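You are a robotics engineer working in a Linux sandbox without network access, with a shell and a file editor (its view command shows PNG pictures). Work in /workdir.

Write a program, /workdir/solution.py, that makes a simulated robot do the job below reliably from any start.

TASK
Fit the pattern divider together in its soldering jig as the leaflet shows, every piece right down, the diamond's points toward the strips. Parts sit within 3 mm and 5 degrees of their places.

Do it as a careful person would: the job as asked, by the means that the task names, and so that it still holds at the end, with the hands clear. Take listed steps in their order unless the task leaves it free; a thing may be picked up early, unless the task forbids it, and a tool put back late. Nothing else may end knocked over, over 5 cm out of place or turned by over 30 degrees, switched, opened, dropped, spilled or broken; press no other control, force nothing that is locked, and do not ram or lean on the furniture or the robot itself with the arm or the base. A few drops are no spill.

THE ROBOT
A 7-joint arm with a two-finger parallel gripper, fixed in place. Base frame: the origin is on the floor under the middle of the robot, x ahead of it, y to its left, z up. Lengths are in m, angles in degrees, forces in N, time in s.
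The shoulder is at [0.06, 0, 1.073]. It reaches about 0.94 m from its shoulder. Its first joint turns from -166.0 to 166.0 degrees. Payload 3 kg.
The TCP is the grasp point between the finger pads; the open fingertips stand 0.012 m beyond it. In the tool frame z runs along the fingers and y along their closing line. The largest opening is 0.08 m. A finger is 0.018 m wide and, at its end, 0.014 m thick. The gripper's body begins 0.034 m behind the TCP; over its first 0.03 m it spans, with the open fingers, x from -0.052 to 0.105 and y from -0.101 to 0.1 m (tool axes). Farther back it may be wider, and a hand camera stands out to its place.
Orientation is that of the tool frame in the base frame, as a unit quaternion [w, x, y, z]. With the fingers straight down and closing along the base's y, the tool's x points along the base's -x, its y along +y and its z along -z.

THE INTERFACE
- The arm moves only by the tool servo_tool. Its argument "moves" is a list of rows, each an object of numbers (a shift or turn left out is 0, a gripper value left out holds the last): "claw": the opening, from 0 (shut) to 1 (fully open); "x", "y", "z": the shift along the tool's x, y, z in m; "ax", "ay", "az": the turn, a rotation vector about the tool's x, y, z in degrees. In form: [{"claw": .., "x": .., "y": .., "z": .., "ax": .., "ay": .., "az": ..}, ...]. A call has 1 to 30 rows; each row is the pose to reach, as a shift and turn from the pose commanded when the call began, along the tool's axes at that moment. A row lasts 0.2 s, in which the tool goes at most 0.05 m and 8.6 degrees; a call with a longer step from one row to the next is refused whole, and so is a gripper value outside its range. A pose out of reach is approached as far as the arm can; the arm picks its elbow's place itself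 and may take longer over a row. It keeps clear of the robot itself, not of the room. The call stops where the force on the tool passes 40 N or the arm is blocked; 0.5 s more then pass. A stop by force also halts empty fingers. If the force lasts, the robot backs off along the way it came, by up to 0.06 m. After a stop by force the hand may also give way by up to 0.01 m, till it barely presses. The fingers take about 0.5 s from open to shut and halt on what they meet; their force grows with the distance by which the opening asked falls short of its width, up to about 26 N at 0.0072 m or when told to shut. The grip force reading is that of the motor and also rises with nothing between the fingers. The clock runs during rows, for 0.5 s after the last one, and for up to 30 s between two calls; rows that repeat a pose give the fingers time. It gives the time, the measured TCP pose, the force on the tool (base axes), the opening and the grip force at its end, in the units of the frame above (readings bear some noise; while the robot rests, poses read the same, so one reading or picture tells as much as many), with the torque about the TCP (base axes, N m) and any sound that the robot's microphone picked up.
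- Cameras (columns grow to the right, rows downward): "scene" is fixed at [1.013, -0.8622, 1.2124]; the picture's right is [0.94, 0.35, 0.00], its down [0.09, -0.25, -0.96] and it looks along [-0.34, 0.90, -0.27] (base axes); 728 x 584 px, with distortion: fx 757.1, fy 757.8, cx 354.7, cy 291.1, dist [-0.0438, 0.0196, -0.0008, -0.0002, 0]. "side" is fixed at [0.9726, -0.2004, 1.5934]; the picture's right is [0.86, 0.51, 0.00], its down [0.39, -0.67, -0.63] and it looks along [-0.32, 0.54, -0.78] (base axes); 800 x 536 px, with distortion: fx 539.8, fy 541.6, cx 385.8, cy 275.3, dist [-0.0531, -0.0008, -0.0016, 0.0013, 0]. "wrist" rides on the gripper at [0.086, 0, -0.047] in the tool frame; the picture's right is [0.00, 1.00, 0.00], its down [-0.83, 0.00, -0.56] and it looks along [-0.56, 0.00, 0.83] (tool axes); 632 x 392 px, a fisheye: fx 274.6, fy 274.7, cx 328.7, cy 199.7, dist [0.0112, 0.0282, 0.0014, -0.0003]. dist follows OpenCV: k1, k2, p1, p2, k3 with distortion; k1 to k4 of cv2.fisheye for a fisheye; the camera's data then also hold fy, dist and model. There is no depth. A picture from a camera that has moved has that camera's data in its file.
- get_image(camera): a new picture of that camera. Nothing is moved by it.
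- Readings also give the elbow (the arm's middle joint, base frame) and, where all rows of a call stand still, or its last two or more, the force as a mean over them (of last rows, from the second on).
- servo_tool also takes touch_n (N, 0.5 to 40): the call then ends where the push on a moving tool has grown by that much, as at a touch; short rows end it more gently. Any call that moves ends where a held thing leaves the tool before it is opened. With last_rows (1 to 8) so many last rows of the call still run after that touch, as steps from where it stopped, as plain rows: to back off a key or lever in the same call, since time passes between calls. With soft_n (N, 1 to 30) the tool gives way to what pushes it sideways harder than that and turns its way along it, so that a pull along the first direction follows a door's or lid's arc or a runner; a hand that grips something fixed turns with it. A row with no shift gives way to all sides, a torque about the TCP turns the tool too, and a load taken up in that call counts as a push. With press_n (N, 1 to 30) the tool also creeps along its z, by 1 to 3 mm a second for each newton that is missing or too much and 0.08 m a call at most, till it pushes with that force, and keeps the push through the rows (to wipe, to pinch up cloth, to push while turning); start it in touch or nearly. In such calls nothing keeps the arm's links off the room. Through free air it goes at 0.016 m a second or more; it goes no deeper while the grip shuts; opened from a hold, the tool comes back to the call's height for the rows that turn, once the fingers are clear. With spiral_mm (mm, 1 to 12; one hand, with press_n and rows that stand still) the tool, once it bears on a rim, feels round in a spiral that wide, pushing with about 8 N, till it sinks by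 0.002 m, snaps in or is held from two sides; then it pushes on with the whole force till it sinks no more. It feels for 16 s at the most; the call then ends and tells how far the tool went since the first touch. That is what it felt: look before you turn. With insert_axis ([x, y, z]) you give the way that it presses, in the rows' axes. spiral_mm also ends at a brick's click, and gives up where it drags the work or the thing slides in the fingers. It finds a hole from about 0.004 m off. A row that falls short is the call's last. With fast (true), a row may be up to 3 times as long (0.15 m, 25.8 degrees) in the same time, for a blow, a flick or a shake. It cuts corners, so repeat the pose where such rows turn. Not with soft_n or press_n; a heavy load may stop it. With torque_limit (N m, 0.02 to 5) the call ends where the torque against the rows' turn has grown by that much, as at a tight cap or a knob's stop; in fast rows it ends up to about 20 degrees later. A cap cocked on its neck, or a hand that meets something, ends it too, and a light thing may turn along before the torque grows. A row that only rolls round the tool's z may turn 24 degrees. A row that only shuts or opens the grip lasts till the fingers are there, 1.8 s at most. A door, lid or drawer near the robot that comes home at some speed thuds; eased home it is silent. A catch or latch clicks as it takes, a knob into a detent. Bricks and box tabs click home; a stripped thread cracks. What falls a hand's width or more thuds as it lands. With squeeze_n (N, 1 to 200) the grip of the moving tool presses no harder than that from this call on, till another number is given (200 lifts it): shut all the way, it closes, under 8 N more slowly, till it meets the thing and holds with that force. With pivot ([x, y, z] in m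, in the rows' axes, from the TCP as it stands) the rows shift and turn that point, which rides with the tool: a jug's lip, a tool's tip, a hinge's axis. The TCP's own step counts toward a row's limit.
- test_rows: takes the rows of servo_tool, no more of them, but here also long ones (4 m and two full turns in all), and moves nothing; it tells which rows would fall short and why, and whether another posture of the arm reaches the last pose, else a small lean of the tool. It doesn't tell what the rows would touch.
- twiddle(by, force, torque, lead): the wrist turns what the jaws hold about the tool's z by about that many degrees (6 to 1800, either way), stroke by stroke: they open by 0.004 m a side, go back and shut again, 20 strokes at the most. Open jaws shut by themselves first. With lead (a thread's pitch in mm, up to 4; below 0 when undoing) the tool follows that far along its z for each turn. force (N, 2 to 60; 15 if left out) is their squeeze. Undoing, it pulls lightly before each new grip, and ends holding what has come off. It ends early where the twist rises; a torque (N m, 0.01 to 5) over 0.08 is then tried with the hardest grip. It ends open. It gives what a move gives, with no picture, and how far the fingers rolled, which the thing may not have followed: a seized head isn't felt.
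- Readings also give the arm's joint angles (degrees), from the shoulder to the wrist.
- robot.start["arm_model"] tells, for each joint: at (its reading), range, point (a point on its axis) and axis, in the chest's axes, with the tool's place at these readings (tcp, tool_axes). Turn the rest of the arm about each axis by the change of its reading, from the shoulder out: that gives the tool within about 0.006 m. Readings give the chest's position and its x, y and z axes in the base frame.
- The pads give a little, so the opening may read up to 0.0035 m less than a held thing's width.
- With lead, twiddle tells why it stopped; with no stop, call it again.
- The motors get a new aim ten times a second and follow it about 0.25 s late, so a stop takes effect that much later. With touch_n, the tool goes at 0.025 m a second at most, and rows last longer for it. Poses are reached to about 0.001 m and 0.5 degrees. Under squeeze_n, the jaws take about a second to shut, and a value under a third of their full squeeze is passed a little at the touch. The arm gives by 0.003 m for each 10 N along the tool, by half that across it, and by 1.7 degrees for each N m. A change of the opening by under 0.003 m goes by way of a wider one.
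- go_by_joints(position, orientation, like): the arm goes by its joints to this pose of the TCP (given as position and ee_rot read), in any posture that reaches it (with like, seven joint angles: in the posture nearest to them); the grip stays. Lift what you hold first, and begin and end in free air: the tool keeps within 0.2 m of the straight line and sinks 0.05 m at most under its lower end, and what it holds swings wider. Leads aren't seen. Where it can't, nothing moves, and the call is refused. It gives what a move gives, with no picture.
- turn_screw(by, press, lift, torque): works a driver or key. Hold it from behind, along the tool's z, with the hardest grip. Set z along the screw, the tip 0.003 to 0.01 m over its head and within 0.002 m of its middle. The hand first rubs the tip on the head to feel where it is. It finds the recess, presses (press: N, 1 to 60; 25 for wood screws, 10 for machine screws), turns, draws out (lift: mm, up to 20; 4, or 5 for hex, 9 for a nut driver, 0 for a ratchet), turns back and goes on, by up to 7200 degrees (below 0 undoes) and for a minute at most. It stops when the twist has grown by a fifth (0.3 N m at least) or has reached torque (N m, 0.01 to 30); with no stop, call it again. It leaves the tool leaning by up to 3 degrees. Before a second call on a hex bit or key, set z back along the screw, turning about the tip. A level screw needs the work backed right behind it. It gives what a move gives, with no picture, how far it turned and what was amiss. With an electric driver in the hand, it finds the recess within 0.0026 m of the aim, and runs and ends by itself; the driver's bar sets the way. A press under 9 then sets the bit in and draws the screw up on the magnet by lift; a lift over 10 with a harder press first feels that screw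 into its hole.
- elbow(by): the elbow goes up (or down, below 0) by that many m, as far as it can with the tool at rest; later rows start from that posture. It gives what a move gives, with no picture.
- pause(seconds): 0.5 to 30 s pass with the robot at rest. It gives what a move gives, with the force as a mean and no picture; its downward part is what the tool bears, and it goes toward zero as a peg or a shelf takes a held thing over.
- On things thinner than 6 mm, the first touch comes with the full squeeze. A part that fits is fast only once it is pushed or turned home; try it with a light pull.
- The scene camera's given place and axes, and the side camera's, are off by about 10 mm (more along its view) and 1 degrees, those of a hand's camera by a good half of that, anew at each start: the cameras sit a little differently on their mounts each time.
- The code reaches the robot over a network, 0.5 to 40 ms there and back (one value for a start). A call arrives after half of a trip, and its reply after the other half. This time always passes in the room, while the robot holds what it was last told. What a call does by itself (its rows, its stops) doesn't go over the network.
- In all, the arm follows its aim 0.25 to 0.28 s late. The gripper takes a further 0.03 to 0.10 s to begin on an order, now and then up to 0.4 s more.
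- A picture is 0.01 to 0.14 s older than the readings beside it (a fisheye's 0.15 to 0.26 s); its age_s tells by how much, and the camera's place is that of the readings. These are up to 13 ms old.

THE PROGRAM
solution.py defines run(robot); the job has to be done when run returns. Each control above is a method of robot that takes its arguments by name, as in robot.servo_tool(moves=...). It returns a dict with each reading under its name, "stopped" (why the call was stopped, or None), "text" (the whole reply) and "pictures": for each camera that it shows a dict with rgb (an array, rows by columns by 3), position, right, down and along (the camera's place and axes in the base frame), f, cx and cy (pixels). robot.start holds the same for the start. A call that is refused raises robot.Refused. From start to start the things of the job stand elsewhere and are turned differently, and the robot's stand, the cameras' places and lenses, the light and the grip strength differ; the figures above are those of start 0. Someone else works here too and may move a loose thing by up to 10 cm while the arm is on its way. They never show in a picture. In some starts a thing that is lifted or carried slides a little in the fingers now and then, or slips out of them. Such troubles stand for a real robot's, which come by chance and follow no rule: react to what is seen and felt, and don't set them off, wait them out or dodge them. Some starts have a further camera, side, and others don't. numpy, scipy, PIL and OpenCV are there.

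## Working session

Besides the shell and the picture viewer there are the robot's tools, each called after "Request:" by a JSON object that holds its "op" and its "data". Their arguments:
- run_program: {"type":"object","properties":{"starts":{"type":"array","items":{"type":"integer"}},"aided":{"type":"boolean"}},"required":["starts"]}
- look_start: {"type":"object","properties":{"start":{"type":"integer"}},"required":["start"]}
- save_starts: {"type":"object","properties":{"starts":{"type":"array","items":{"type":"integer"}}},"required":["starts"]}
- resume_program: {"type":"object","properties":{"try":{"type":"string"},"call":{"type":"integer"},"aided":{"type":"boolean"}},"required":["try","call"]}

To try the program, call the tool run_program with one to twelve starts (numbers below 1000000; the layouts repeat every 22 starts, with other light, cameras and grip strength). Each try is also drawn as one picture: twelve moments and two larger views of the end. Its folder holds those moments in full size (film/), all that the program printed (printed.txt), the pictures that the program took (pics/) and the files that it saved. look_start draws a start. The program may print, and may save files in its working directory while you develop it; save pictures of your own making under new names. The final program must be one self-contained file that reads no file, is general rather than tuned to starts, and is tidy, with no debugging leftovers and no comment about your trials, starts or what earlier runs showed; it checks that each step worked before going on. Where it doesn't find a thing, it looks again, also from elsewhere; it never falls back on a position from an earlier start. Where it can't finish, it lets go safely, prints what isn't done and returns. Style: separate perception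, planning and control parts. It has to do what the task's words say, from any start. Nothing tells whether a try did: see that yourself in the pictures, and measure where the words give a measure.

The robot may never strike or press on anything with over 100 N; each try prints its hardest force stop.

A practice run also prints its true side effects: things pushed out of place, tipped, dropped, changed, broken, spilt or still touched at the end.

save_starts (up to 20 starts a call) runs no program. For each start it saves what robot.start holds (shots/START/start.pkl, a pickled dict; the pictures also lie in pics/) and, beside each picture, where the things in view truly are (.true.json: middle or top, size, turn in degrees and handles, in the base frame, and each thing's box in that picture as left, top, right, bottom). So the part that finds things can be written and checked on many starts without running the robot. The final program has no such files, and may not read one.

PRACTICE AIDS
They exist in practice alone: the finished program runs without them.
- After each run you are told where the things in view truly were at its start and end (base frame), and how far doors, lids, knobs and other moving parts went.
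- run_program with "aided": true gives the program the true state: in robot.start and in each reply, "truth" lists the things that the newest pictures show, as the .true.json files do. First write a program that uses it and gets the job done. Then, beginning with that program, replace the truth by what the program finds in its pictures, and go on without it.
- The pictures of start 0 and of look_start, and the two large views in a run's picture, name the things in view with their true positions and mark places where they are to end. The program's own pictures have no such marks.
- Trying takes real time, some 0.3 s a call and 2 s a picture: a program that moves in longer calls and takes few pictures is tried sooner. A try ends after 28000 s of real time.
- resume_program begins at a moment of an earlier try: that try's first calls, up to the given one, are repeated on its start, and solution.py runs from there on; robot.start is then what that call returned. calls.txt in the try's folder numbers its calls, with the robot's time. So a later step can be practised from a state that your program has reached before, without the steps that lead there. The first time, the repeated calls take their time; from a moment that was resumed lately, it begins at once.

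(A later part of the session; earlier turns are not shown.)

```bash
cd /workdir && cat src/d1_fit.py src/d2_find.py
```

```text
# How far a fit may stray from its first pose: shifts (m), then turns (rad), in the part's axes.
FREE = np.array([1.0, 1.0, 1.0, 10.0, 10.0, 10.0])
LEVEL = np.array([1.0, 1.0, 1.0, 1e-5, 1e-5, 10.0])
SLIDING = np.array([1.0, 1.0, 1e-5, 1e-5, 1e-5, 10.0])
FLAT = np.array([0.003, 0.003, 1e-5, 1e-5, 1e-5, 0.02])
SLOTTED = np.array([0.002, 0.0007, 0.0001, 0.05, 0.001, 0.005])
STANDING = np.array([0.002, 0.002, 0.0001, 0.001, 0.001, 0.3])
PINCHED = np.array([0.003, 0.0005, 0.005, 0.005, 0.05, 0.005])
NEAR = np.array([0.001, 0.001, 0.001, 0.05, 0.03, 0.03])


@dataclass
class Fit:
    shape: Shape
    pose: np.ndarray
    score: float = 0.0      # the share of the visible edges that the pictures confirm
    detail: float = 0.0     # the same for those edges that do not run along the shape's x axis
    colour: float = 0.0     # the share of the visible surface that has the shape's colours
    seen: float = 0.0       # the length of the visible edges, in pixels
    witnesses: int = 0      # the number of views that show a fair part of the shape

    @property
    def merit(self):
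        return self.score * self.detail * min(self.colour, 0.6)


def visible_edges(edges, pose, view, blockers):
    """The edge samples that show in a view: indices, pixels, pixel normals, slopes and weights.

    A slope tells how many pixels the sample moves along its normal for a step of the part.
    """
    points = apply(pose, edges[:, 0])
    facing = np.einsum("nij,nj->ni", edges[:, 2:], unit(apply(invert(pose), view.eye) - edges[:, 0]))
    outline = facing[:, 0] * facing[:, 1] < 0
    crease = (facing.min(1) > 0) & (np.sum(edges[:, 2] * edges[:, 3], 1) < 0.8)
    pixels, inside = view.project(points)
    index = np.flatnonzero((outline | crease) & inside)
    index = index[~blockers.hide(points[index], view.eye)]
    pixels = pixels[index]
    moved = view.project(points[index, None] + 0.1 * MM * pose[:3, :3].T)[0]
    flow = (moved - pixels[:, None]) / (0.1 * MM)
    along = np.einsum("ni,nij->nj", edges[index, 1], flow)
    normals = unit(along)[:, ::-1] * (1, -1)
    slopes = np.einsum("nij,nj->ni", flow, normals)
    weights = np.minimum(np.linalg.norm(along, axis=1) * 2.5 * MM, 5) * np.where(outline[index], 1.0, 0.5)
    return index, pixels, normals, np.c_[slopes, np.cross(edges[index, 0], slopes)], weights


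def edge_peaks(view, pixels, normals, reach, count=4):
    """Offsets and strengths (0 to 1) of the picture's edges across each sample."""
    offsets = np.arange(-reach - 1, reach + 1.1, 0.5)
    spots = pixels[:, None] + offsets[:, None] * normals[:, None]
    side = 1.2 * normals[:, None, ::-1] * (1, -1)
    tones = sum(sample(view.tone(), spots + k * side) for k in (-1, 0, 1)) / 3
    steep = np.linalg.norm(np.exp(tones[:, 2:]) - np.exp(tones[:, :-2]), axis=2)
    before, here, after = steep[:, :-2], steep[:, 1:-1], steep[:, 2:]
    peak = (here >= before) & (here > after)
    places = offsets[2:-2] + peak * 0.25 * (before - after) / np.minimum(before - 2 * here + after, -1e-6)
    contrast = np.sum((tones[:, 3:-1] - tones[:, 1:-3]) ** 2, axis=2)
    strengths = peak * contrast / (contrast + 0.06 ** 2)
    best = np.argsort(-strengths, axis=1)[:, :count]
    return np.take_along_axis(places, best, 1), np.take_along_axis(strengths, best, 1)


def fit_edges(shape, pose, views, others=None, slack=FREE, reaches=(8, 3), thin=1):
    """Move a shape from its supposed pose until its edges lie on those of the pictures."""
    prior, edges, others = pose, shape.edges[::thin], others or Boxes()
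    if shape is RING:
        slack = np.r_[slack[:5], 1e-5]
    for reach in reaches:
        rows = []
        for view in views:
            blockers = Boxes.union([shape.boxes.placed(pose), view.hand(), others])
            index, pixels, normals, slopes, weights = visible_edges(edges, pose, view, blockers)
            if len(pixels):
                rows.append((index, slopes, weights * thin, *edge_peaks(view, pixels, normals, reach)))
        if not rows:
            return Fit(shape, pose)
        index, slopes, weights, places, strengths = map(np.concatenate, zip(*rows))
        strayed, step = difference(np.eye(4), invert(prior) @ pose), np.zeros(6)
        damping = np.repeat((1 / 0.02, 1 / 0.5), 3) ** 2
        for spread in np.geomspace(reach / 2.2, max(reach / 6, 0.6), 10):
            claims = strengths * np.exp(-0.5 * ((places - (slopes @ step)[:, None]) / spread) ** 2)
            claims *= (weights / (claims.sum(1) + 0.15) / (30 * spread ** 2))[:, None]
            normal = slopes.T * claims.sum(1) @ slopes + np.diag(slack ** -2.0 + damping)
            step = np.linalg.solve(normal, slopes.T @ np.sum(claims * places, 1) - strayed / slack ** 2)
        pose = pose @ nudge(np.eye(4), step)
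    hits = np.max(strengths * np.exp(-0.5 * ((places - (slopes @ step)[:, None]) / 0.8) ** 2), axis=1)
    crosswise = weights * (np.abs(edges[index, 1, 0]) < 0.9)
    colour = colour_match(shape, pose, views, others) if thin == 1 else 0.0
    return Fit(shape, pose, hits @ weights / weights.sum(), hits @ crosswise / max(crosswise.sum(), 1), colour,
               weights.sum(), sum(row[2].sum() > 60 for row in rows))


def ring_kernel(inner, outer, cell, sector=None):
    """Averaging weights over a ring, or over one sixth of it."""
    y, x = np.mgrid[-1:1:complex(2 * int(outer / cell) + 1), -1:1:complex(2 * int(outer / cell) + 1)] * outer
    kernel = (np.hypot(x, y) >= inner) & (np.hypot(x, y) <= outer)
    if sector is not None:
        kernel &= np.abs(wrap(np.degrees(np.arctan2(y, x)) - 60 * sector)) <= 30
    return kernel.astype(np.float32) / kernel.sum()


def dark_squares(views, grid):
    """Points of a level grid, the likeliest first, where a dark jig may lie on lighter ground."""
    cell = grid[0, 1, 0] - grid[0, 0, 0]
    votes = np.zeros(grid.shape[:2])
    for view in views:
        tones, seen = view.read(view.tone(), grid)
        light, seen = tones[..., 0], seen.astype(np.float32)

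        def mean(values, kernel):
            share = cv2.filter2D(seen, -1, kernel, borderType=cv2.BORDER_CONSTANT)
            total = cv2.filter2D(values * seen, -1, kernel, borderType=cv2.BORDER_CONSTANT)
            return np.where(share > 0.3, total / np.maximum(share, 0.3), np.nan)

        disc = ring_kernel(0, 0.08, cell)
        inner = mean(light, disc)
        spread = np.sqrt(np.maximum(mean(light ** 2, disc) - inner ** 2, 0))
        around = np.min([mean(light, ring_kernel(0.135, 0.17, cell, k)) for k in range(6)], axis=0)
        votes += np.fmax(around - inner - spread, 0)
    peaks = (votes == ndimage.maximum_filter(votes, int(0.2 / cell))) & (votes > 0.05)
    return grid[peaks][np.argsort(-votes[peaks])]


def floor_level(marks, place):
    """The place at the height of the marks around it, if there are enough of them."""
    heights = marks[np.linalg.norm((marks - place)[:, :2], axis=1) < 0.08, 2]
    return np.r_[place[:2], np.median(heights) if len(heights) > 5 else place[2]]


def find_jig(views, floor, others=None, slack=LEVEL):
    """Fit the jig to the dark patch that lies around a point of its floor."""
    cell = 2 * MM
    grid = plan_grid(floor, 0.22, cell, floor[2])
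    tones, seen = map(np.array, zip(*[view.read(view.tone(), grid) for view in views]))
    light = np.ma.median(np.ma.array(tones[..., 0], mask=~seen), axis=0)
    distance = np.linalg.norm(grid - floor, axis=2)
    dark, pale = np.ma.median(light[distance < 0.06]), np.ma.median(light[distance > 0.16])
    patch = ndimage.binary_fill_holes(np.ma.filled(light < 0.6 * dark + 0.4 * pale, False))
    labels, _ = ndimage.label(ndimage.binary_opening(patch, iterations=8))
    chosen = labels[distance < 0.06].max()
    if not chosen:
        return Fit(JIG, shift(*floor))
    middle, _, angle = cv2.minAreaRect(grid[labels == chosen][:, :2].astype(np.float32) * 1000)
    pose = shift(middle[0] * MM, middle[1] * MM, floor[2] - JIG_FLOOR) @ turn("z", angle)
    fits = [fit_edges(JIG, raised(pose, rise * MM) @ turn("z", quarter), views, others, slack, (12, 6, 3), thin=2)
            for quarter in (0, 90) for rise in ((0, -12, 12) if slack is LEVEL else (0,))]
    return max(fits, key=lambda fit: fit.score)


def balance_colours(views, jig):
    """Take the empty jig's floor as grey."""
    floor = apply(jig, plan_grid((0, 0), 0.07, 5 * MM, JIG_FLOOR))
    hues = np.concatenate([values[seen] for values, seen in (v.read(v.hues(), floor) for v in views)])
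    views[0].mount.grey = views[0].mount.grey + np.median(hues, axis=0)


def nearest_views(views, point, count=4):
    """The views that show a point from nearest by."""
    showing = [view for view in views if view.read(view.usable(), point[None])[1][0]]
    return sorted(showing, key=lambda view: np.linalg.norm(view.eye - point))[:count]


def colour_votes(views, colour, points):
    """How well the views agree that the points have a colour."""
    values, seen = map(np.array, zip(*[view.read_colour(colour, points) for view in views]))
    return np.sum(values * seen, axis=0) / np.maximum(seen.sum(0), min(2, len(views)))


def colour_match(shape, pose, views, others):
    """How much of a shape's visible surface shows its colours."""
    shares = []
    for colour, points in shape.patches.items():
        points, values = apply(pose, points), [0.0]
        for view in views:
            found, seen = view.read_colour(colour, points)
            values.extend(found[seen & ~others.hide(points, view.eye)])
        shares.append(np.mean(values))
    return np.mean(shares)


def colour_spots(views, colour, ground, half_size):
    """Where lumps of a colour lie on or just above the ground, the plainest first."""
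    grids = np.array([plan_grid(ground, half_size, 4 * MM, ground[2] + z * MM) for z in range(2, 96, 8)])
    mass = ndimage.gaussian_filter(np.maximum(colour_votes(views, colour, grids) - 0.3, 0) ** 2, (1, 4, 4))
    peaks = (mass == ndimage.maximum_filter(mass, (25, 9, 9))) & (mass > 0.008)
    return grids[peaks][np.argsort(-mass[peaks])][:14]


def attitudes(shape):
    """Orientations near one of which a tube or the handle stands or lies."""
    if shape is HANDLE:
        return [turn("z", yaw) @ turn("y", pitch) @ turn("x", roll) for yaw in range(0, 180, 10)
                for pitch in (0, -12, 12) for roll in (0, -25, 25, -60, 60, -106, 106)]
    leans = [(0, 0)] + [(way, 28) for way in range(0, 360, 60)] + [(way, 60) for way in range(0, 360, 45)]
    leans += [(way, 90) for way in range(0, 180, 30)]
    spins = (0,) if shape is RING else (0, 30, 60)
    return [turn("z", way) @ turn("y", lean) @ turn("z", spin) for way, lean in leans for spin in spins]


def colour_guesses(shape, spot, views):
    """Poses around a spot in which the shape covers its colours in the pictures, the best first."""
    cell, steps = (4 * MM, 7) if shape is HANDLE else (2.5 * MM, 6)
    anchor = shape.patches[shape.colour].mean(0)
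    half = int(np.linalg.norm(shape.skin - anchor, axis=1).max() / cell) + steps + 1
    size = 2 * half + 1
    volume = spot + (np.moveaxis(np.indices((size,) * 3), 0, -1) - half) * cell
    votes = {colour: colour_votes(views, colour, volume).ravel() for colour in shape.patches}
    moves = np.array(list(itertools.product(range(-steps, steps + 1), repeat=3)))
    strides, guesses = np.array([size * size, size, 1]), []
    for attitude in attitudes(shape):
        pose = attitude @ shift(*-anchor)
        cells = {colour: np.round(apply(pose, points) / cell + half).astype(int) @ strides
                 for colour, points in shape.patches.items()}
        match = np.mean([votes[c][cells[c][:, None] + moves @ strides].mean(0) for c in cells], axis=0)
        guesses.append((match.max(), shift(*(spot + moves[match.argmax()] * cell)) @ pose))
    guesses.sort(key=lambda guess: -guess[0])
    return [pose for match, pose in guesses if match > max(0.3, 0.7 * guesses[0][0])]


def coloured_parts(shapes, views, ground, half_size, others):
    """Fits of the shapes to the lumps of their colour."""
    found = []
    for spot in colour_spots(views, shapes[0].colour, ground, half_size):
        near, boxes = nearest_views(views, spot), others.near(spot[None], 0.15)
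        for shape in shapes:
            rough = [fit_edges(shape, pose, near[:3], boxes, reaches=(6, 4), thin=3)
                     for pose in colour_guesses(shape, spot, near)[:12 if shape is HANDLE else None]]
            for fit in sorted(rough, key=lambda fit: -fit.score)[:3]:
                found.append(fit_edges(shape, fit.pose, near, boxes, reaches=(5, 3)))
    return found


def edge_support(views, points, tangents):
    """How well the views show edges through the points and along the tangents, from 0 to 1."""
    total, count = 0.0, 0
    for view in views:
        slopes, seen = view.read(view.slopes(), points)
        x, y = np.moveaxis(unit(view.project(points + tangents * MM)[0] - view.project(points)[0]), -1, 0)
        along = np.maximum(slopes[..., 0] * x * x + 2 * slopes[..., 1] * x * y + slopes[..., 2] * y * y, 0)
        across = np.maximum(slopes[..., 0] + slopes[..., 2] - 5 * along, 0)
        total, count = total + seen * across / (across + 0.05 ** 2), count + seen
    return total / np.maximum(count, 2)


def straight_edges(view, grid):
    """The straight edges that a view shows on a level grid, as the sight lines of their ends."""
    tones, seen = view.read(view.tone(), grid)
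    detector, ends = cv2.createLineSegmentDetector(quant=1.5), [np.zeros((0, 2, 2))]
    for picture in (70 * (tones[..., 0] - 2.5), 200 * (tones[..., 0] - tones[..., 2]) + 30):
        lines = detector.detect(np.clip(picture, 0, 255).astype(np.uint8))[0]
        ends += [] if lines is None else [lines.reshape(-1, 2, 2)]
    ends = np.concatenate(ends)
    ends = ends[sample(seen.astype(np.float32), ends.mean(1)) > 0.9]
    points = sample(grid.astype(np.float32), ends)
    return unit(points[np.linalg.norm(points[:, 0] - points[:, 1], axis=1) > 22 * MM] - view.eye)


def long_lines(views, ground, half_size, count=80):
    """Long straight edges in space, not far above the ground: (middle, direction) of each."""
    grid = plan_grid(ground, half_size, 0.9 * MM, ground[2] + 0.015)
    edges, middles, ways = [(view.eye, straight_edges(view, grid)) for view in views], [], []
    for (eye, rays), (other_eye, other_rays) in itertools.combinations(edges, 2):
        planes, other_planes = (unit(np.cross(r[:, 0], r[:, 1])) for r in (rays, other_rays))
        crossing = np.cross(planes[:, None], other_planes)
        i, j = np.nonzero((np.linalg.norm(crossing, axis=2) > 0.2) & (np.abs(unit(crossing)[..., 2]) < 0.35))
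        way, spans = unit(crossing[i, j]), []
        for start, sights, through, plane in ((eye, rays[i], other_eye, other_planes[j]),
                                              (other_eye, other_rays[j], eye, planes[i])):
            depths = (plane @ (through - start))[:, None] / np.einsum("nki,ni->nk", sights, plane)
            spans.append(start + sights * depths[..., None])
        places = np.sort(np.einsum("snki,ni->snk", np.array(spans), way), axis=2)
        heights = spans[0][..., 2] - ground[2]
        good = (places[..., 1].min(0) - places[..., 0].max(0) > 0.015) & np.all(np.abs(heights - 0.03) < 0.045, 1)
        middles.extend(spans[0][good].mean(1))
        ways.extend(way[good])
    if not middles:
        return []
    middles, ways = np.array(middles), np.array(ways)
    steps = np.arange(-30, 31) * 5 * MM
    support = edge_support(views, middles[:, None] + steps[:, None] * ways[:, None], ways[:, None])
    means = ndimage.uniform_filter1d(support, 33, axis=1)[:, 16:-16]
    middles, lines = middles + ways * steps[16 + means.argmax(1), None], []
    for k in np.argsort(-means.max(1)):
        ends = middles[k] + np.outer((-0.07, 0.07), ways[k])
        if len(lines) == count or means[k].max() < 0.3:
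            break
        if all(np.linalg.norm(np.cross(ends - middle, way), axis=1).max() > 3.5 * MM for middle, way in lines):
            lines.append((middles[k], ways[k]))
    return lines


def strip_guess(shape, line, views):
    """The strip's best pose with one of its long edges on a line, and the support of the rest."""
    (middle, way), half = line, shape.skin[:, 0].max()
    level = frame(np.c_[way, unit(np.cross(UP, way)), unit(np.cross(way, np.cross(UP, way)))], middle)
    poses = np.array([level @ turn("x", roll) @ shift(z=PART_HEIGHT / 2) for roll in range(0, 360, 6)])
    far_edge = np.c_[np.linspace(-0.07, 0.07, 15), np.zeros(15), np.full(15, PART_HEIGHT / 2)]
    widthways = edge_support(views, np.array([apply(pose, far_edge) for pose in poses]), way).mean(1)
    slides = np.arange(-30, 31, 1.5) * MM
    ends = np.array([(side * half, 0, z * MM) for side in (-1, 1) for z in (-8, -3, 3, 8)])
    guesses = []
    for k in signal.argrelmax(widthways, order=3, mode="wrap")[0]:
        points = apply(poses[k], ends) + slides[:, None, None] * way
        lengthways = edge_support(views, points, poses[k][:3, 2]).mean(1)
        guesses.append((widthways[k] * lengthways.max(), poses[k] @ shift(slides[lengthways.argmax()])))
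    return max(guesses, key=lambda guess: guess[0], default=(0.0, level))


def strip_parts(shapes, views, ground, half_size, others, earlier=()):
    """Fits of strips to those long edges that belong to nothing else and that earlier views lack."""
    views, earlier = nearest_views(views, ground, 5), nearest_views(earlier, ground, 5)
    guesses, found = [], []
    for middle, way in long_lines(views, ground, half_size):
        points = middle + np.outer(np.linspace(-0.07, 0.07, 29), way)
        if earlier and edge_support(earlier, points, way).mean() > 0.8 * edge_support(views, points, way).mean():
            continue
        for shape in shapes:
            support, pose = strip_guess(shape, (middle, way), views)
            colour = colour_votes(views, shape.colour, apply(pose, shape.patches[shape.colour])).mean()
            if others.distance(apply(pose, shape.skin), 0.01) > -4 * MM and (earlier or abs(pose[2, 2]) > 0.93):
                guesses.append((support * colour, shape, pose))
    for _, shape, pose in sorted(guesses, key=lambda guess: -guess[0])[:14]:
        found += [fit_edges(shape, pose @ turn("x", flip), views, others, reaches=(5, 3)) for flip in (0, 180)]
    return found


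def find_rack(strip, views, ground, others):
    """The rack in which a fitted strip stands with its three fellows, and their mean merit."""
    shape, found = strip.shape, []
    foot = shift(*strip.pose[:2, 3], ground[2]) @ turn("z", heading(strip.pose[:3, 0]))
    views = nearest_views(views, foot[:3, 3], 6)
    for slot in RACK_SLOTS:
        rack = foot @ shift(y=-slot * MM)
        standing = [shape.boxes.placed(pose) for pose in rack_slots(rack)]
        rails = fit_edges(RACK, rack, views, Boxes.union([others, *standing]), FLAT, (5, 3))
        fits = [fit_edges(shape, pose, views, Boxes.union([others, RACK.boxes.placed(rails.pose),
                                                           *standing[:k], *standing[k + 1:]]), SLOTTED, (5, 3))
                for k, pose in enumerate(rack_slots(rails.pose))]
        found.append((np.mean([fit.merit for fit in fits]), rails.pose))
    return max(found, key=lambda pair: pair[0])
```

```bash
cd /workdir && cat src/d3_world.py
```

```text
@dataclass(eq=False)
class Part:
    shape: Shape
    pose: np.ndarray
    views: list             # the pictures that show it in this pose
    presses: int = 0        # how often it has been pressed and felt to be right down in its seat
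    misses: int = 0         # how often it could not be taken from here

    @property
    def place(self):
        return self.pose[:3, 3]

    @property
    def points(self):
        return apply(self.pose, self.shape.skin)


def misfit(shape, pose, seat):
    """How far a part is from a seat: sideways (m), upward (m), in its lean and its turn (degrees)."""
    local = invert(seat) @ pose
    height = apply(local, shape.skin)[:, 2].max() - shape.skin[:, 2].max()
    lean = min(tilt(local), 180 - tilt(local)) if shape in TUBES else tilt(local)
    angle = 0.0 if shape is RING else abs(wrap(heading(local[:3, 0]), 90 if shape is DIAMOND else 180))
    return np.hypot(*local[:2, 3]), height, lean, angle


class World:
    """Where the things are, as far as the pictures have shown."""

    def __init__(self):
        self.jig = None
        self.racks = {}                     # by the shape of their strips
        self.parts = []
        self.clutter = np.zeros((0, 3))     # points on other things that stand up from the bench
        self.first_views = []               # from before anything was moved
        self.quality = 1.0                  # the jig's score: what a right fit reaches with this camera

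    @property
    def ground(self):
        return self.jig[2, 3]

    def things(self, but=()):
        fixed = [(JIG, self.jig)] if self.jig is not None and JIG not in but else []
        fixed += [(RACK, rack) for rack in self.racks.values()]
        return fixed + [(part.shape, part.pose) for part in self.parts if part not in but]

    def boxes(self, *but):
        return Boxes.union(shape.boxes.placed(pose) for shape, pose in self.things(but))

    def points(self, *but):
        return np.concatenate([self.clutter] + [apply(pose, shape.skin) for shape, pose in self.things(but)])

    def missing(self):
        """The shapes of which not all parts are known."""
        return [shape for shape in SEATS if sum(part.shape is shape for part in self.parts) < len(SEATS[shape])]

    def loose(self):
        return [part for part in self.parts if self.seat_under(part) is None]

    def in_jig(self, part):
        return bool(np.all(np.abs(apply(invert(self.jig), part.points)[:, :2]) < 0.1, axis=1).any())

    def seat_under(self, part):
        """The seat that a part is in, though perhaps not right down."""
        for seat in SEATS[part.shape]:
            aside, height, lean, angle = misfit(part.shape, part.pose, self.jig @ seat)
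            within = height < 0.6 * RIM[part.shape] and (angle < 12 or part.shape is DIAMOND)
            if within and aside < 6 * MM and lean < 18:
                return self.jig @ seat
        return None

    def is_home(self, part):
        """Whether a part is right down in a seat and turned as it should be."""
        seat = self.seat_under(part)
        if seat is None:
            return False
        _, height, _, angle = misfit(part.shape, part.pose, seat)
        return height < 2 * MM and angle < 2.5 + part.presses / 2

    def open_seats(self, shape):
        """The seats of a shape that lack a part which is home."""
        home = [part.place for part in self.parts if part.shape is shape and self.is_home(part)]
        seats = [self.jig @ seat for seat in SEATS[shape]]
        return [seat for seat in seats if all(np.linalg.norm(seat[:3, 3] - place) > 0.02 for place in home)]

    def slot_under(self, part):
        """The rack's slot in which a strip stands."""
        for slot in [slot for rack in self.racks.values() for slot in rack_slots(rack) if part.shape in STRIPS]:
            aside, height, lean, angle = misfit(part.shape, part.pose, slot)
            if aside < 4 * MM and abs(height) < 2.5 * MM and lean < 18 and angle < 2:
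                return slot
        return None

    def convincing(self, fit, score=0.72, detail=0.58, colour=0.25):
        return (fit.score > score * self.quality and fit.detail > detail * self.quality
                and fit.colour >= colour and fit.seen > 60)

    def confirm(self, part, views):
        """Check a part against new views and refine its pose. False if it is no longer there."""
        shape, others = part.shape, self.boxes(part)
        fit = fit_edges(shape, part.pose, views, others, NEAR, (7, 3))
        if not self.convincing(fit, 0.6, 0.4, 0):
            return False
        if len(views) == 1 and separation(fit.pose, part.pose)[0] < 2.5 * MM:
            views = (views + part.views)[:5]
        fit = fit_edges(shape, fit.pose, views, others, FREE if len(views) > 1 else NEAR, (4, 3))
        berth = self.slot_under(part) if self.seat_under(part) is None else self.seat_under(part)
        if berth is not None:
            nearest = min(variants(shape, berth), key=lambda pose: separation(pose, part.pose)[1])
            if shape in TUBES:
                nearest = nearest @ turn("z", heading((invert(nearest) @ fit.pose)[:3, 0]))
            down = fit_edges(shape, nearest, views, others, STANDING if shape in TUBES else SLOTTED, (5, 3))
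            if down.score > fit.score - 0.08 * self.quality * (1 + part.presses):
                fit = down
        part.pose, part.views = fit.pose, views
        return self.convincing(fit, 0.68, 0.45, 0)

    def move_jig(self, pose):
        """The jig takes the parts in it along."""
        for part in filter(self.in_jig, self.parts):
            part.pose, part.views = pose @ invert(self.jig) @ part.pose, []
        self.jig = pose

    def jig_in_place(self, view, held):
        """Whether one view shows the jig where it is thought to be."""
        fit = fit_edges(JIG, self.jig, [view], Boxes.union([self.boxes(JIG), held]), FLAT, (10, 5, 3))
        distance, angle = separation(fit.pose, self.jig)
        return fit.score > 0.75 * self.quality and distance < 1.6 * MM and angle < 0.8

    def follow_jig(self, views):
        """Find the jig anew in several views. False if they do not show it."""
        others, floor = self.boxes(JIG), apply(self.jig, JIG_FLOOR * UP)
        fit = fit_edges(JIG, self.jig, views, others, FLAT, (5, 3))
        if fit.score < 0.9 * self.quality:
            grid = plan_grid(floor, 0.3, 6 * MM, floor[2])
            moved = [find_jig(views, place, None, SLIDING) for place in (floor, *dark_squares(views, grid)[:1])]
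            for pose in [min(variants(JIG, m.pose), key=lambda v: separation(v, self.jig)[1]) for m in moved]:
                rival = fit_edges(JIG, pose, views, others.placed(pose @ invert(self.jig)), FLAT, (5, 3))
                fit = rival if rival.score > fit.score + 0.05 else fit
        distance, angle = separation(fit.pose, self.jig)
        if fit.score > 0.7 * self.quality and (distance > MM or angle > 0.5):
            self.move_jig(fit.pose)
        return fit.score > 0.7 * self.quality

    def play(self, shape, seat, view, held):
        """How far the strips that guide a tube or the handle stand off from a seat, at their tops."""
        offset = np.zeros(3)
        for strip in self.parts if shape not in STRIPS else ():
            home = self.seat_under(strip)
            if strip.shape in STRIPS and home is not None:
                along, across, _ = apply(invert(home), seat[:3, 3])
                span = GRID[3] if shape is HANDLE and strip.shape is LONG_STRIP else GRID[2]
                if abs(abs(across) - span * MM) < 5 * MM:
                    fit = fit_edges(strip.shape, home, [view], Boxes.union([self.boxes(strip), held]), SLOTTED, (4, 3))
                    top = apply(invert(home) @ fit.pose, (along, 0, PART_HEIGHT / 2))
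                    offset += home[:3, 1] * np.clip(top[1], -2.5 * MM, 2.5 * MM) / 2
        return offset

    def adopt(self, fits, views):
        """Take the best convincing fits for missing parts, where nothing else is."""
        for fit in sorted(filter(self.convincing, fits), key=lambda fit: -fit.merit):
            part = Part(fit.shape, fit.pose, nearest_views(views, fit.pose[:3, 3]))
            shared = cKDTree(self.points()).query(part.points)[0] < 3.5 * MM
            gap, height = self.boxes().distance(part.points, 0.01), part.points[:, 2].min() - self.ground
            rests = gap > -4 * MM and height > -16 * MM and min(gap, height) < 5 * MM
            if fit.shape in self.missing() and fit.witnesses > 1 and shared.mean() < 0.45 and rests:
                self.parts.append(part)

    def find_strips(self, shape, views, ground, half_size):
        """Look in the rack's slots, then everywhere else."""
        if shape not in self.racks:
            strips = [fit for fit in strip_parts([shape], views, ground, half_size, self.boxes())
                      if self.convincing(fit) and tilt(fit.pose) < 20
                      and abs(fit.pose[2, 3] - PART_HEIGHT / 2 - self.ground) < 4 * MM]
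            strips = sorted(strips, key=lambda fit: -fit.merit)[:2]
            merit, rack = max((find_rack(strip, views, ground, self.boxes()) for strip in strips),
                              key=lambda pair: pair[0], default=(0, None))
            if merit < 0.25 * self.quality ** 2:
                return
            self.racks[shape] = rack
        for slot in rack_slots(self.racks[shape]):
            near = nearest_views(views, slot[:3, 3], 5)
            if all(np.linalg.norm(part.place - slot[:3, 3]) > 6 * MM for part in self.parts):
                self.adopt([fit_edges(shape, slot, near, self.boxes(), SLOTTED, (5, 3))], near)
        if shape in self.missing():
            earlier = [view for view in self.first_views if view not in views]
            self.adopt(strip_parts([shape], views, ground, half_size, self.boxes(), earlier), views)

    def update(self, views, middle, half_size=0.2):
        """Check the known parts around middle against new views, and look there for missing ones."""
        ground = np.r_[middle[:2], self.ground]
        for part in list(self.parts):
            near = [view for view in nearest_views(views, part.place) if view not in part.views]
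            if len(near) > 1 and np.linalg.norm(part.place - ground) < 0.7 * half_size:
                if not self.confirm(part, near):
                    self.parts.remove(part)
        for shapes in ([HANDLE], TUBES):
            wanted = [shape for shape in shapes if shape in self.missing()]
            if wanted:
                colour = wanted[0].colour
                known = Boxes.union(shape.boxes.placed(pose) for shape, pose in self.things() if shape.colour == colour)
                fresh = [view.discounting(colour, known) for view in views]
                self.adopt(coloured_parts(wanted, fresh, ground, half_size + 0.05, self.boxes()), views)
        for shape in STRIPS:
            if shape in self.missing():
                self.find_strips(shape, views, ground, half_size)

    def note_clutter(self, marks):
        """Keep those marks as obstacles that stand clear of the ground and of the known things."""
        self.clutter = np.zeros((0, 3))
        apart = cKDTree(self.points()[:, :2]).query(marks[:, :2])[0] > 0.025
        self.clutter = marks[apart & (marks[:, 2] > self.ground + (0.015 if self.parts else 0.07))]

    def in_hand(self, shape, held, view):
        """A held part's pose in the tool's frame, after any slide. None if the view does not show it."""
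        pose = view.tool @ held
        for pitches in ((0,), (-24, -12, 12, 24)):
            starts = [raised(view.tool @ turn("y", pitch) @ held, -drop * MM)
                      for pitch in pitches for drop in (0, 3, 6, 9, 12, 15)]
            fits = [fit_edges(shape, start, [view], None, PINCHED, (10, 5, 3)) for start in starts]
            fit = max(fits, key=lambda fit: fit.score - 2 * separation(fit.pose, pose)[0])
            if fit.score > 0.7 * self.quality:
                return invert(view.tool) @ fit.pose
        return None
```

```bash
cd /workdir && cat src/e_plan.py
```

```text
# =============================================================================================
# Planning
# =============================================================================================

ARM_SPAN = 0.719                # from the shoulder to the wrist's centre, stretched out
ROLL_RANGE = (-200.0, 110.0)    # the part of the last joint's range that is used


def stance(yaw, pitch=0.0, roll=0.0):
    """The tool pointing down, its camera on the side opposite to yaw, then leaned."""
    return turn("z", yaw) @ DOWN @ turn("y", pitch) @ turn("x", roll)


def split_stance(pose):
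    """A tool's orientation as a lean (a level rotation vector) after a yaw in degrees."""
    axis = np.cross(-UP, pose[:3, 2])
    lean = unit(axis) * np.arctan2(np.linalg.norm(axis), -pose[2, 2])
    level = Rotation.from_rotvec(-lean).as_matrix() @ pose[:3, :3]
    return lean, heading(-level[:, 0])


class Reach:
    """What the arm can reach, and how it gets from one pose to another."""

    def __init__(self, start):
        joint = np.array(start["arm_model"]["point"][1])
        self.shoulder = np.array(start["chest position"]) + joint @ np.array(start["chest axes"])

    def wrist(self, tool):
        """The wrist's centre, from the shoulder."""
        way = tool[:3, 2]
        flange = tool[:3, 3] - 0.207 * way - self.shoulder
        return flange - 0.088 * unit(flange - (flange @ way) * way)

    def spare(self, tool):
        return ARM_SPAN - np.linalg.norm(self.wrist(tool))

    def bearing(self, point):
        return heading(point - self.shoulder)

    def roll(self, tool):
        """About where the last joint stands at this pose."""
        middle = np.mean(ROLL_RANGE)
        return middle + wrap(heading(self.wrist(tool)) - split_stance(tool)[1] - middle)

    def allows(self, tool, spare=0.012):
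        return self.spare(tool) > spare and ROLL_RANGE[0] < self.roll(tool) < ROLL_RANGE[1]

    def path(self, start, end, stride=0.04):
        """Poses along the straight way, turning in the sense that the last joint allows."""
        (first_lean, first_yaw), (last_lean, last_yaw) = split_stance(start), split_stance(end)
        swing = wrap(heading(self.wrist(end)) - heading(self.wrist(start))) - self.roll(end) + self.roll(start)
        swing += wrap(last_yaw - first_yaw - swing)
        angle = np.hypot(swing, np.degrees(np.linalg.norm(last_lean - first_lean)))
        count = int(max(np.linalg.norm(end[:3, 3] - start[:3, 3]) / stride, angle / 7.5)) + 1
        poses = []
        for share in np.arange(1, count + 1) / count:
            lean = Rotation.from_rotvec(first_lean + share * (last_lean - first_lean)).as_matrix()
            place = start[:3, 3] + share * (end[:3, 3] - start[:3, 3])
            poses.append(frame(lean, place) @ stance(first_yaw + share * swing))
        return poses


@dataclass
class Grasp:
    hold: np.ndarray        # the tool in the frame of the hanging part
    width: float
    opening: float
    cost: float
    roll: float = 0.0       # the tool's further lean while it takes the part, in degrees
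    tip: float = 0.0        # by how many degrees the part is let go short of upright
    drop: float = 0.0       # how far over its place the part is let go

    def pick(self, pose):
        return pose @ self.hold @ turn("x", self.roll)


def pinch(top, depth, place=0.0, pitch=0.0):
    """The tool whose fingertips reach a depth below a part's top (mm, and degrees)."""
    lowest = 12 * np.cos(np.radians(pitch)) + 9 * abs(np.sin(np.radians(pitch)))
    return shift(place * MM, 0, (top - depth + lowest) * MM) @ stance(0, pitch)


def upright_grasps(shape):
    """Ways to hold a part from above, so that it can go into its seat."""
    if shape in TUBES:
        width = 46 * MM if shape is RING else 32 * MM
        return [Grasp(pinch(13, depth, 0, pitch), width, width + gap * MM,
                      abs(pitch) / 10 + (10 - depth) / 2 + (14 - gap) / 4, drop=(depth + 1.5) * MM)
                for depth, pitch, gap in itertools.product((10, 6), range(-36, 37, 12), (14, 8))]
    if shape is HANDLE:
        width, top, places, rolls = 18 * MM, 31, (0, -14, 14, -28, 28), range(-20, 21, 4)
    else:
        width, top, places, rolls = 2 * MM, 13, (0, -10, 10, -36, 36, -50, 50), range(-8, 9, 4)
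    return [Grasp(pinch(top, depth, place, pitch), width, width + gap * MM,
                  abs(place) / 8 + abs(pitch) / 10 + abs(roll) / 2 + (19 - depth) / 7 + (16 - gap) / 2, roll)
            for place, pitch, roll, depth, gap
            in itertools.product(places, range(-40, 41, 8), rolls, (19, 12), (16, 9))]


def turning_grasps(shape):
    """Ways to hold a tube or the handle that lies on its side, so that the wrist can stand it up."""
    if shape is HANDLE:
        sites, width, tips = [shift(75 * MM, 0, 2 * MM) @ turn("z", a) for a in (-90, 90)], 2 * MM, (12, 20)
    else:
        sites, width, tips = [np.eye(4)], 46 * MM if shape is RING else 32 * MM, (10, 20, 30)
    return [Grasp(site @ stance(0, pitch) @ shift(z=-back * MM), width, width + gap * MM,
                  tip / 15 + back / 4 + (14 - gap) / 4, tip=tip)
            for site, pitch, tip, back, gap
            in itertools.product(sites, range(30, 101, 10), tips, (0, 4, 8), (14, 8))]


def edge_grasps():
    """Ways to hold a flat strip across its width."""
    grasps = []
    for side, roll, place, pitch, depth, gap in itertools.product(
            (-90, 90), (0, -10, 10), (0, -12, 12, -36, 36, -56, 56), (0, -12, 12, -24, 24), (6, 2), (14, 7)):
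        across, up = 26 * abs(np.cos(np.radians(roll))), 26 * abs(np.sin(np.radians(roll)))
        hold = turn("x", side + roll) @ pinch(1 - up / 2, depth, place, pitch)
        cost = abs(place) / 12 + abs(pitch) / 6 + (6 - depth) / 5 + (14 - gap) / 4 + abs(roll) / 5
        grasps.append(Grasp(hold, across * MM, (across + 2 + gap) * MM, cost))
    return grasps


def fingertips_on(point, yaw, pitch):
    """The tool with the lowest part of its shut fingertips on a point."""
    tool = stance(yaw, pitch)
    edge = np.array([-9 * MM * np.sign(round(tool[2, 0], 3)), 0, FINGERTIP])
    return shift(*(point - tool[:3, :3] @ edge)) @ tool


@dataclass
class Stroke:
    """The fingertips bear on a part and draw it along."""
    part: Part
    start: np.ndarray
    end: np.ndarray
    opening: float = 0.0


@dataclass
class Plan:
    purpose: str            # "seat", "park" or "erect"
    part: Part
    grasp: Grasp
    variant: np.ndarray     # turns the part's pose into the one that the grasp refers to
    goal: np.ndarray
    cost: float

    @property
    def pick(self):
        return self.grasp.pick(self.part.pose @ self.variant)


APPROACH = 0.05             # the straight way to a grasp, along the fingers
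LAY_OVERHANG = 5 * MM       # of a flat strip's middle beyond the rails' ends, so that it tips over them
ERECT_OPENING = 58 * MM


class Planner:
    """Chooses viewpoints, grasps and ways, clear of the world's things and within the arm's reach."""

    def __init__(self, reach, world):
        self.reach, self.world = reach, world
        self.variety = itertools.cycle([(0.23, 0), (0.21, -20), (0.25, 10), (0.22, -10), (0.24, 15)])

    def outlook(self, target, distance, swing=0.0, pitch=12.0, roll=0.0):
        """A pose whose camera looks at target, drawn back toward the robot as far as needed."""
        tool = stance(self.reach.bearing(target) + swing, pitch, roll)
        tool[:3, 3] = target - tool[:3, :3] @ (CAMERA_PLACE + CAMERA_AXIS * distance)
        hand, points = hand_boxes(FULL_OPENING), self.world.points()
        for _ in range(40):
            if self.reach.spare(tool) > 0.025 and hand.placed(tool).headroom(points, 0.04) < 0:
                break
            tool = shift(*0.01 * unit(self.reach.shoulder - tool[:3, 3])) @ tool
        return tool

    def circuit(self, target):
        """Three viewpoints around a place; each call gives slightly other ones."""
        distance, offset = next(self.variety)
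        return [self.outlook(target, distance, swing + offset) for swing in (-65, 0, 65)]

    def beside(self, point, left, out=0.0):
        """The place to the left of a point and beyond it, as the robot sees it."""
        return point + turn("z", self.reach.bearing(point))[:3, :3] @ (out, left, 0)

    def way(self, start, end, opening, load=None, margin=0.02):
        """Poses from over start to over end, as high as the hand and its load (boxes) need."""
        poses = [start] + self.reach.path(start, end, 0.03)
        if self.world.jig is None:
            return poses
        moving, points, rises = Boxes.union([hand_boxes(opening), load or Boxes()]), self.world.points(), []
        for pose in poses:
            boxes, near = moving.placed(pose), np.linalg.norm(points[:, :2] - pose[:2, 3], axis=1) < 0.22
            rises.append(max(boxes.headroom(points[near], margin), self.world.ground + margin - boxes.bottom(), 0))
        heights = np.array([pose[2, 3] for pose in poses])
        needed = np.where(np.array(rises) > 0, heights + rises, -np.inf)
        cruise = np.maximum(ndimage.maximum_filter1d(needed, 3, mode="nearest"), heights)
        return [raised(pose, rise) for pose, rise in zip(poses, cruise - heights)]

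    def effort(self, tool):
        """How awkward a pose is for the arm."""
        lean = np.degrees(np.arccos(np.clip(-tool[2, 2], -1, 1)))
        return abs(self.reach.roll(tool) + 30) / 150 + 8 * abs(tool[2, 1]) + (lean / 35) ** 2

    def feasible(self, tool, opening, points, floor):
        """Whether the hand can come to a pose along its fingers, and leave it upward."""
        if tool[2, 2] > -0.45 or not all(map(self.reach.allows, (tool, raised(tool, 0.07)))):
            return False
        near = apply(invert(tool), points[np.linalg.norm(points - tool[:3, 3], axis=1) < 0.24])
        hand = hand_boxes(opening)
        return (hand.placed(tool).bottom() > floor - 0.7 * MM and (not len(near) or min(
            hand.distance(near + (0, 0, back), 0.01) for back in (0, 0.012)) > 0.8 * MM))

    def transfer(self, purpose, part, grasps, goals, ignored=(), lean=180):
        """The plainest way to take a part that leans by less than lean to one of the goals, or None."""
        shape, points, best = part.shape, self.world.points(part, *ignored), None
        floor = min(self.world.ground, part.points[:, 2].min())
        turns = [variant for variant in variants(shape, np.eye(4)) if tilt(part.pose @ variant) < lean]
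        for grasp in sorted(grasps if turns and goals else [], key=lambda grasp: grasp.cost)[5 * part.misses:]:
            if best and grasp.cost + 0.5 > best.cost:
                break
            picks = sorted(((grasp.pick(part.pose @ v), v) for v in turns), key=lambda pair: self.effort(pair[0]))
            pick = next((pair for pair in picks if self.feasible(pair[0], grasp.opening, points, floor)), None)
            put = pick and self.placing(shape, grasp, goals, points)
            if put:
                cost = grasp.cost + self.effort(pick[0]) + self.effort(put[0])
                if not best or cost < best.cost:
                    best = Plan(purpose, part, grasp, pick[1], put[1], cost)
        return best

    def placing(self, shape, grasp, goals, points):
        """The easiest goal for a part in a grasp: the tool's pose and the part's, or None."""
        options = []
        for goal in goals:
            if grasp.tip:
                goal = goal @ grasp.hold @ turn("y", -grasp.tip) @ invert(grasp.hold)
                goal = raised(goal, self.world.ground - shape.boxes.placed(goal).bottom())
            options.append((raised(goal @ grasp.hold, grasp.drop), goal))
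        options.sort(key=lambda pair: self.effort(pair[0]))
        opening = grasp.width + 8 * MM
        return next((pair for pair in options if self.feasible(pair[0], opening, points, self.world.ground)), None)

    def vacant(self, shape, poses, points, margin=4 * MM):
        """Those poses to which a part can be lowered without meeting anything."""
        return [pose for pose in poses
                if shape.boxes.placed(raised(pose, margin + 3 * MM)).headroom(points, margin) < 0]

    def seat_goals(self, shape, ignored=()):
        """A shape's poses in the farthest open seat that no stray part blocks."""
        world = self.world
        strays = [part.points for part in world.parts if part not in ignored and world.seat_under(part) is None]
        seats = self.vacant(shape, world.open_seats(shape), np.concatenate([world.clutter, *strays]))
        source = world.racks[shape][:3, 3] if shape in world.racks else self.reach.shoulder
        seats.sort(key=lambda seat: -np.linalg.norm(seat[:3, 3] - source))
        return [pose for seat in seats[:1] for pose in variants(shape, seat) if tilt(pose) < 90]

    def parking_goals(self, shape, ignored=()):
        """Free poses for a strip flat across a rack, or for another part in a rack or before it."""
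        poses = []
        for rack in self.world.racks.values():
            if shape in STRIPS:
                poses += [rack @ shift(0, y * MM, RAIL_HEIGHT + 5 * MM) @ turn("z", yaw) @ turn("x", side)
                          for y in (-42, 42, 0) for yaw in (0, 180) for side in (-90, 90)]
            else:
                front = max((rack @ turn("z", yaw) for yaw in range(0, 360, 90)),
                            key=lambda pose: pose[:3, 0] @ (self.reach.shoulder - pose[:3, 3]))
                places = [rack @ shift(y=y * MM) for y in (0, -45, 45)]
                places += [front @ shift(0.14, y * MM) for y in (0, -60, 60)]
                poses += [place @ shift(z=-shape.skin[:, 2].min()) @ turn("z", yaw)
                          for place in places for yaw in range(0, 360, 30)]
        return self.vacant(shape, poses, self.world.points(*ignored), 12 * MM)

    def rail_ends(self):
        """Frames on the board between the rails' ends, with y pointing into the rack."""
        return [rack @ turn("z", yaw) @ shift(y=-RAIL_END)
                for rack in self.world.racks.values() for yaw in (0, 180)]

    def erecting_goals(self, part, ignored=()):
        """Poses of a flat strip over rail ends at which there is room to stand it up."""
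        points, goals = self.world.points(part, *ignored), []
        for end in self.rail_ends():
            front = apply(end, np.array([0, -0.02, 0]))
            tools = [end @ shift(0, MM, FINGERTIP + 1.5 * MM) @ stance(yaw) for yaw in (0, 180)]
            room = Boxes.spanning((-96, 96, -24, -3, 4, 30)).placed(end).distance(points, 0.01) > 0
            if (room and self.reach.spare(shift(*front) @ DOWN) > 0.02 and self.toward_board(end)
                    and any(self.feasible(tool, ERECT_OPENING, points, self.world.ground) for tool in tools)):
                flat = end @ shift(0, -LAY_OVERHANG, RAIL_HEIGHT + MM) @ turn("x", -90)
                goals += variants(part.shape, flat)
        return goals

    def toward_board(self, end):
        """Whether rail ends face the jig or the robot, where the board goes on before them."""
        aims = (self.world.jig[:2, 3], self.reach.shoulder[:2])
        return any(unit(aim - end[:2, 3]) @ -end[:2, 1] > 0.7 for aim in aims)

    def for_part(self, part, ignored=()):
        """A plan that seats a part, or else one that stands it up."""
        shape, both = part.shape, (part, *ignored)
        plan = self.transfer("seat", part, upright_grasps(shape), self.seat_goals(shape, both), ignored,
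                             50 if shape in TUBES else 28)
        if plan or tilt(part.pose) < 15:
            return plan
        if shape not in STRIPS:
            plan = self.transfer("park", part, turning_grasps(shape), self.parking_goals(shape, both), ignored)
        elif abs(tilt(part.pose) - 90) < 28 and self.pinchable(part.pose, self.world.points(*both)):
            plan = self.transfer("erect", part, edge_grasps(), self.erecting_goals(part, ignored), ignored)
        if plan:
            plan.cost += 20
        return plan

    def pinchable(self, pose, points):
        """Whether there is room at both edges of a flat strip, somewhere along it."""
        slot = Boxes.spanning((-10, 10, -1, 1, -30, 30))
        return any(slot.placed(pose @ shift(place * MM)).headroom(points, 0.0) < 3 * MM
                   for place in (0, -12, 12, -36, 36, -56, 56))

    def clearing(self, part):
        """A plan that puts aside another loose part which keeps the hand from this one, or None."""
        blockers = [other for other in self.world.loose() if other is not part and other.shape not in STRIPS]
        wanted = self.for_part(part, blockers)
        if not wanted:
            return None
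        for other in sorted(blockers, key=lambda other: -np.linalg.norm(other.place - part.place)):
            rest = [blocker for blocker in blockers if blocker is not other]
            plan = self.for_part(part, rest)
            blockers, wanted = (rest, plan) if plan else (blockers, wanted)
        for other in blockers:
            busy = np.array([other.place, part.place, wanted.goal[:3, 3]])
            goals = [goal for goal in self.parking_goals(other.shape, [other])
                     if np.linalg.norm(busy - goal[:3, 3], axis=1).min() > 0.115]
            plan = (self.transfer("park", other, upright_grasps(other.shape), goals, lean=45)
                    or self.transfer("park", other, turning_grasps(other.shape), goals))
            if plan:
                return plan
        return None

    def touches(self, point, yaws, points):
        """The poses, the plainest first, in which the shut fingertips can bear on a point."""
        tools = [fingertips_on(point, yaw, pitch) for yaw in yaws for pitch in (0, -10, 10, -20, 20)]
        tools.sort(key=lambda tool: self.effort(tool) + tilt(tool @ DOWN) / 10)
        return (tool for tool in tools if self.feasible(raised(tool, 2 * MM), 0.0, points, point[2] - 5 * MM))

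    def drifts(self, part, points):
        """Level shifts, the shortest first, that bring a fallen strip to where it can be pinched."""
        half = part.shape.skin[:, 0].max() / MM - 2
        plate = Boxes.spanning((-half, half, -1, 1, -11, 11)).placed(part.pose)
        sunk = max(plate.headroom(points, 0.0), 0) + 2 * MM
        along = part.pose[:3, 0]
        side = unit(np.cross(along, UP))
        flat = frame(np.c_[along, np.cross(side, along), side], part.place - UP * 0.012 * abs(part.pose[2, 2]))
        homes = np.array([self.world.jig, *self.world.racks.values()])[:, :3, 3]
        limit = max(np.linalg.norm(homes - part.place, axis=1).min(), 0.17)
        drifts = []
        for angle in np.arange(0, 360, 22.5):
            way, clear = turn("z", heading(along) + angle)[:3, 0], 0
            for distance in np.arange(1, 19) * 8 * MM:
                move = shift(*way * distance)
                if (plate.placed(move).headroom(points, 0.0) > sunk
                        or np.linalg.norm(homes - apply(move, part.place), axis=1).min() > limit):
                    break
                clear = clear + 1 if self.pinchable(move @ flat, points) else 0
                if clear > 1:
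                    drifts.append((distance + 0.05 * (clear == 2), way * distance))
                if clear > 2:
                    break
        return [drift for _, drift in sorted(drifts, key=lambda pair: pair[0])]

    def dragging(self, part):
        """A stroke that draws a fallen strip out of a cramped place, or None."""
        points, yaw = self.world.points(part), heading(part.pose[:3, 0])
        downhill = -np.sign(part.pose[2, 2]) * unit(part.pose[:3, 2] * (1, 1, 0)) * 0.01 * abs(part.pose[2, 2])
        for drift in self.drifts(part, points)[part.misses:]:
            for place in (0, -30, 30, -55, 55):
                spot = apply(part.pose, (place * MM, 0, 0)) + downhill + MM * UP
                for tool in self.touches(spot, yaw + np.arange(0, 360, 90), points):
                    if all(self.feasible(shift(*drift * share + 2 * MM * UP) @ tool, 0.0, points, spot[2] - 5 * MM)
                           for share in (1, 0.75, 0.5, 0.25)):
                        return Stroke(part, tool, shift(*drift) @ tool)
        return None

    def pressing(self, part):
        """The poses in which the fingertips can press a part down in its seat: on its peak, or at both ends."""
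        shape, points = part.shape, self.world.points(part)
        if shape in TUBES:
            sides, yaws = [[part.points[part.points[:, 2].argmax()]]], np.arange(0, 360, 45)
        else:
            places = (50, 70, 36) if shape in STRIPS else (30,)
            sides = [[apply(part.pose, (side * place * MM, 0, shape.skin[:, 2].max())) for place in places]
                     for side in (-1, 1)]
            yaws = heading(part.pose[:3, 0]) + np.array([45, 90, 135, 225, 270, 315])
        tools = [next((tool for spot in side for tool in self.touches(spot, yaws, points)), None) for side in sides]
        return sorted((tool for tool in tools if tool is not None), key=lambda tool: -tool[2, 3])

    def twisting(self, part, seat):
        """A stroke that turns the diamond in its cell until its points face the strips, or None."""
        error = wrap(heading(part.pose[:3, 0]) - heading(seat[:3, 0]), 90)
        ends = [seat @ shift(z=PART_HEIGHT / 2 + FINGERTIP) @ stance(yaw) for yaw in range(0, 360, 90)]
        for end in sorted(ends, key=self.effort):
            start = nudge(end, np.r_[(part.place - seat[:3, 3]) * (1, 1, 0), UP * np.radians(error)])
            if self.feasible(raised(start, 2 * MM), 14 * MM, self.world.points(part), self.world.ground):
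                return Stroke(part, start, end, 14 * MM)
        return None

    def next_plan(self, shape):
        """What to do next for a shape: strays leave the jig first, and room is made where there is none."""
        wanted = [part for part in self.world.loose() if part.shape is shape]
        for group in (list(filter(self.world.in_jig, wanted)), wanted):
            plans = list(filter(None, map(self.for_part, group)))
            if plans:
                return min(plans, key=lambda plan: plan.cost + np.linalg.norm(plan.part.place - self.reach.shoulder))
            for part in group:
                plan = self.clearing(part) or (shape in STRIPS and tilt(part.pose) > 15 and self.dragging(part))
                if plan:
                    return plan
        return None

    def onward(self, shape, held):
        """A plan that seats a strip which is already in the fingers, or None."""
        grasp = Grasp(invert(held), 2 * MM, 0.0, 0.0, drop=2 * MM)
        put = self.placing(shape, grasp, self.seat_goals(shape), self.world.points())
        return put and Plan("seat", None, Grasp(grasp.hold, 2 * MM, 0.0, 0.0), np.eye(4), put[1], 0.0)

    def free_slot(self, shape, held):
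        """The pose in a rack's free slot to which a pinched strip can go back, or None."""
        slots = [slot for rack in self.world.racks.values() for slot in rack_slots(rack)]
        points = self.world.points()
        goals = [pose for slot in slots for pose in variants(shape, slot)
                 if self.vacant(shape, [raised(pose, RAIL_HEIGHT)], points)]
        put = self.placing(shape, Grasp(invert(held), 2 * MM, 0.0, 0.0, drop=4 * MM), goals, points)
        return put and put[1]

    def refuge(self, shape, held, tool, origin):
        """A pose, leaning as it does now, in which to put down a held part: in free room, or where it was."""
        lean = turn("z", -heading((tool @ held)[:3, 0])) @ frame((tool @ held)[:3, :3])
        goals = self.parking_goals(shape) or [shift(*origin) @ turn("z", yaw) for yaw in range(0, 360, 30)]
        poses = [shift(*goal[:3, 3]) @ turn("z", heading(goal[:3, 0])) @ lean for goal in goals]
        points = self.world.points()
        return min(poses, key=lambda pose: self.effort(pose @ invert(held)) + 10 * (
            not self.feasible(raised(pose @ invert(held), 5 * MM), 0.055, points, self.world.ground)))
```

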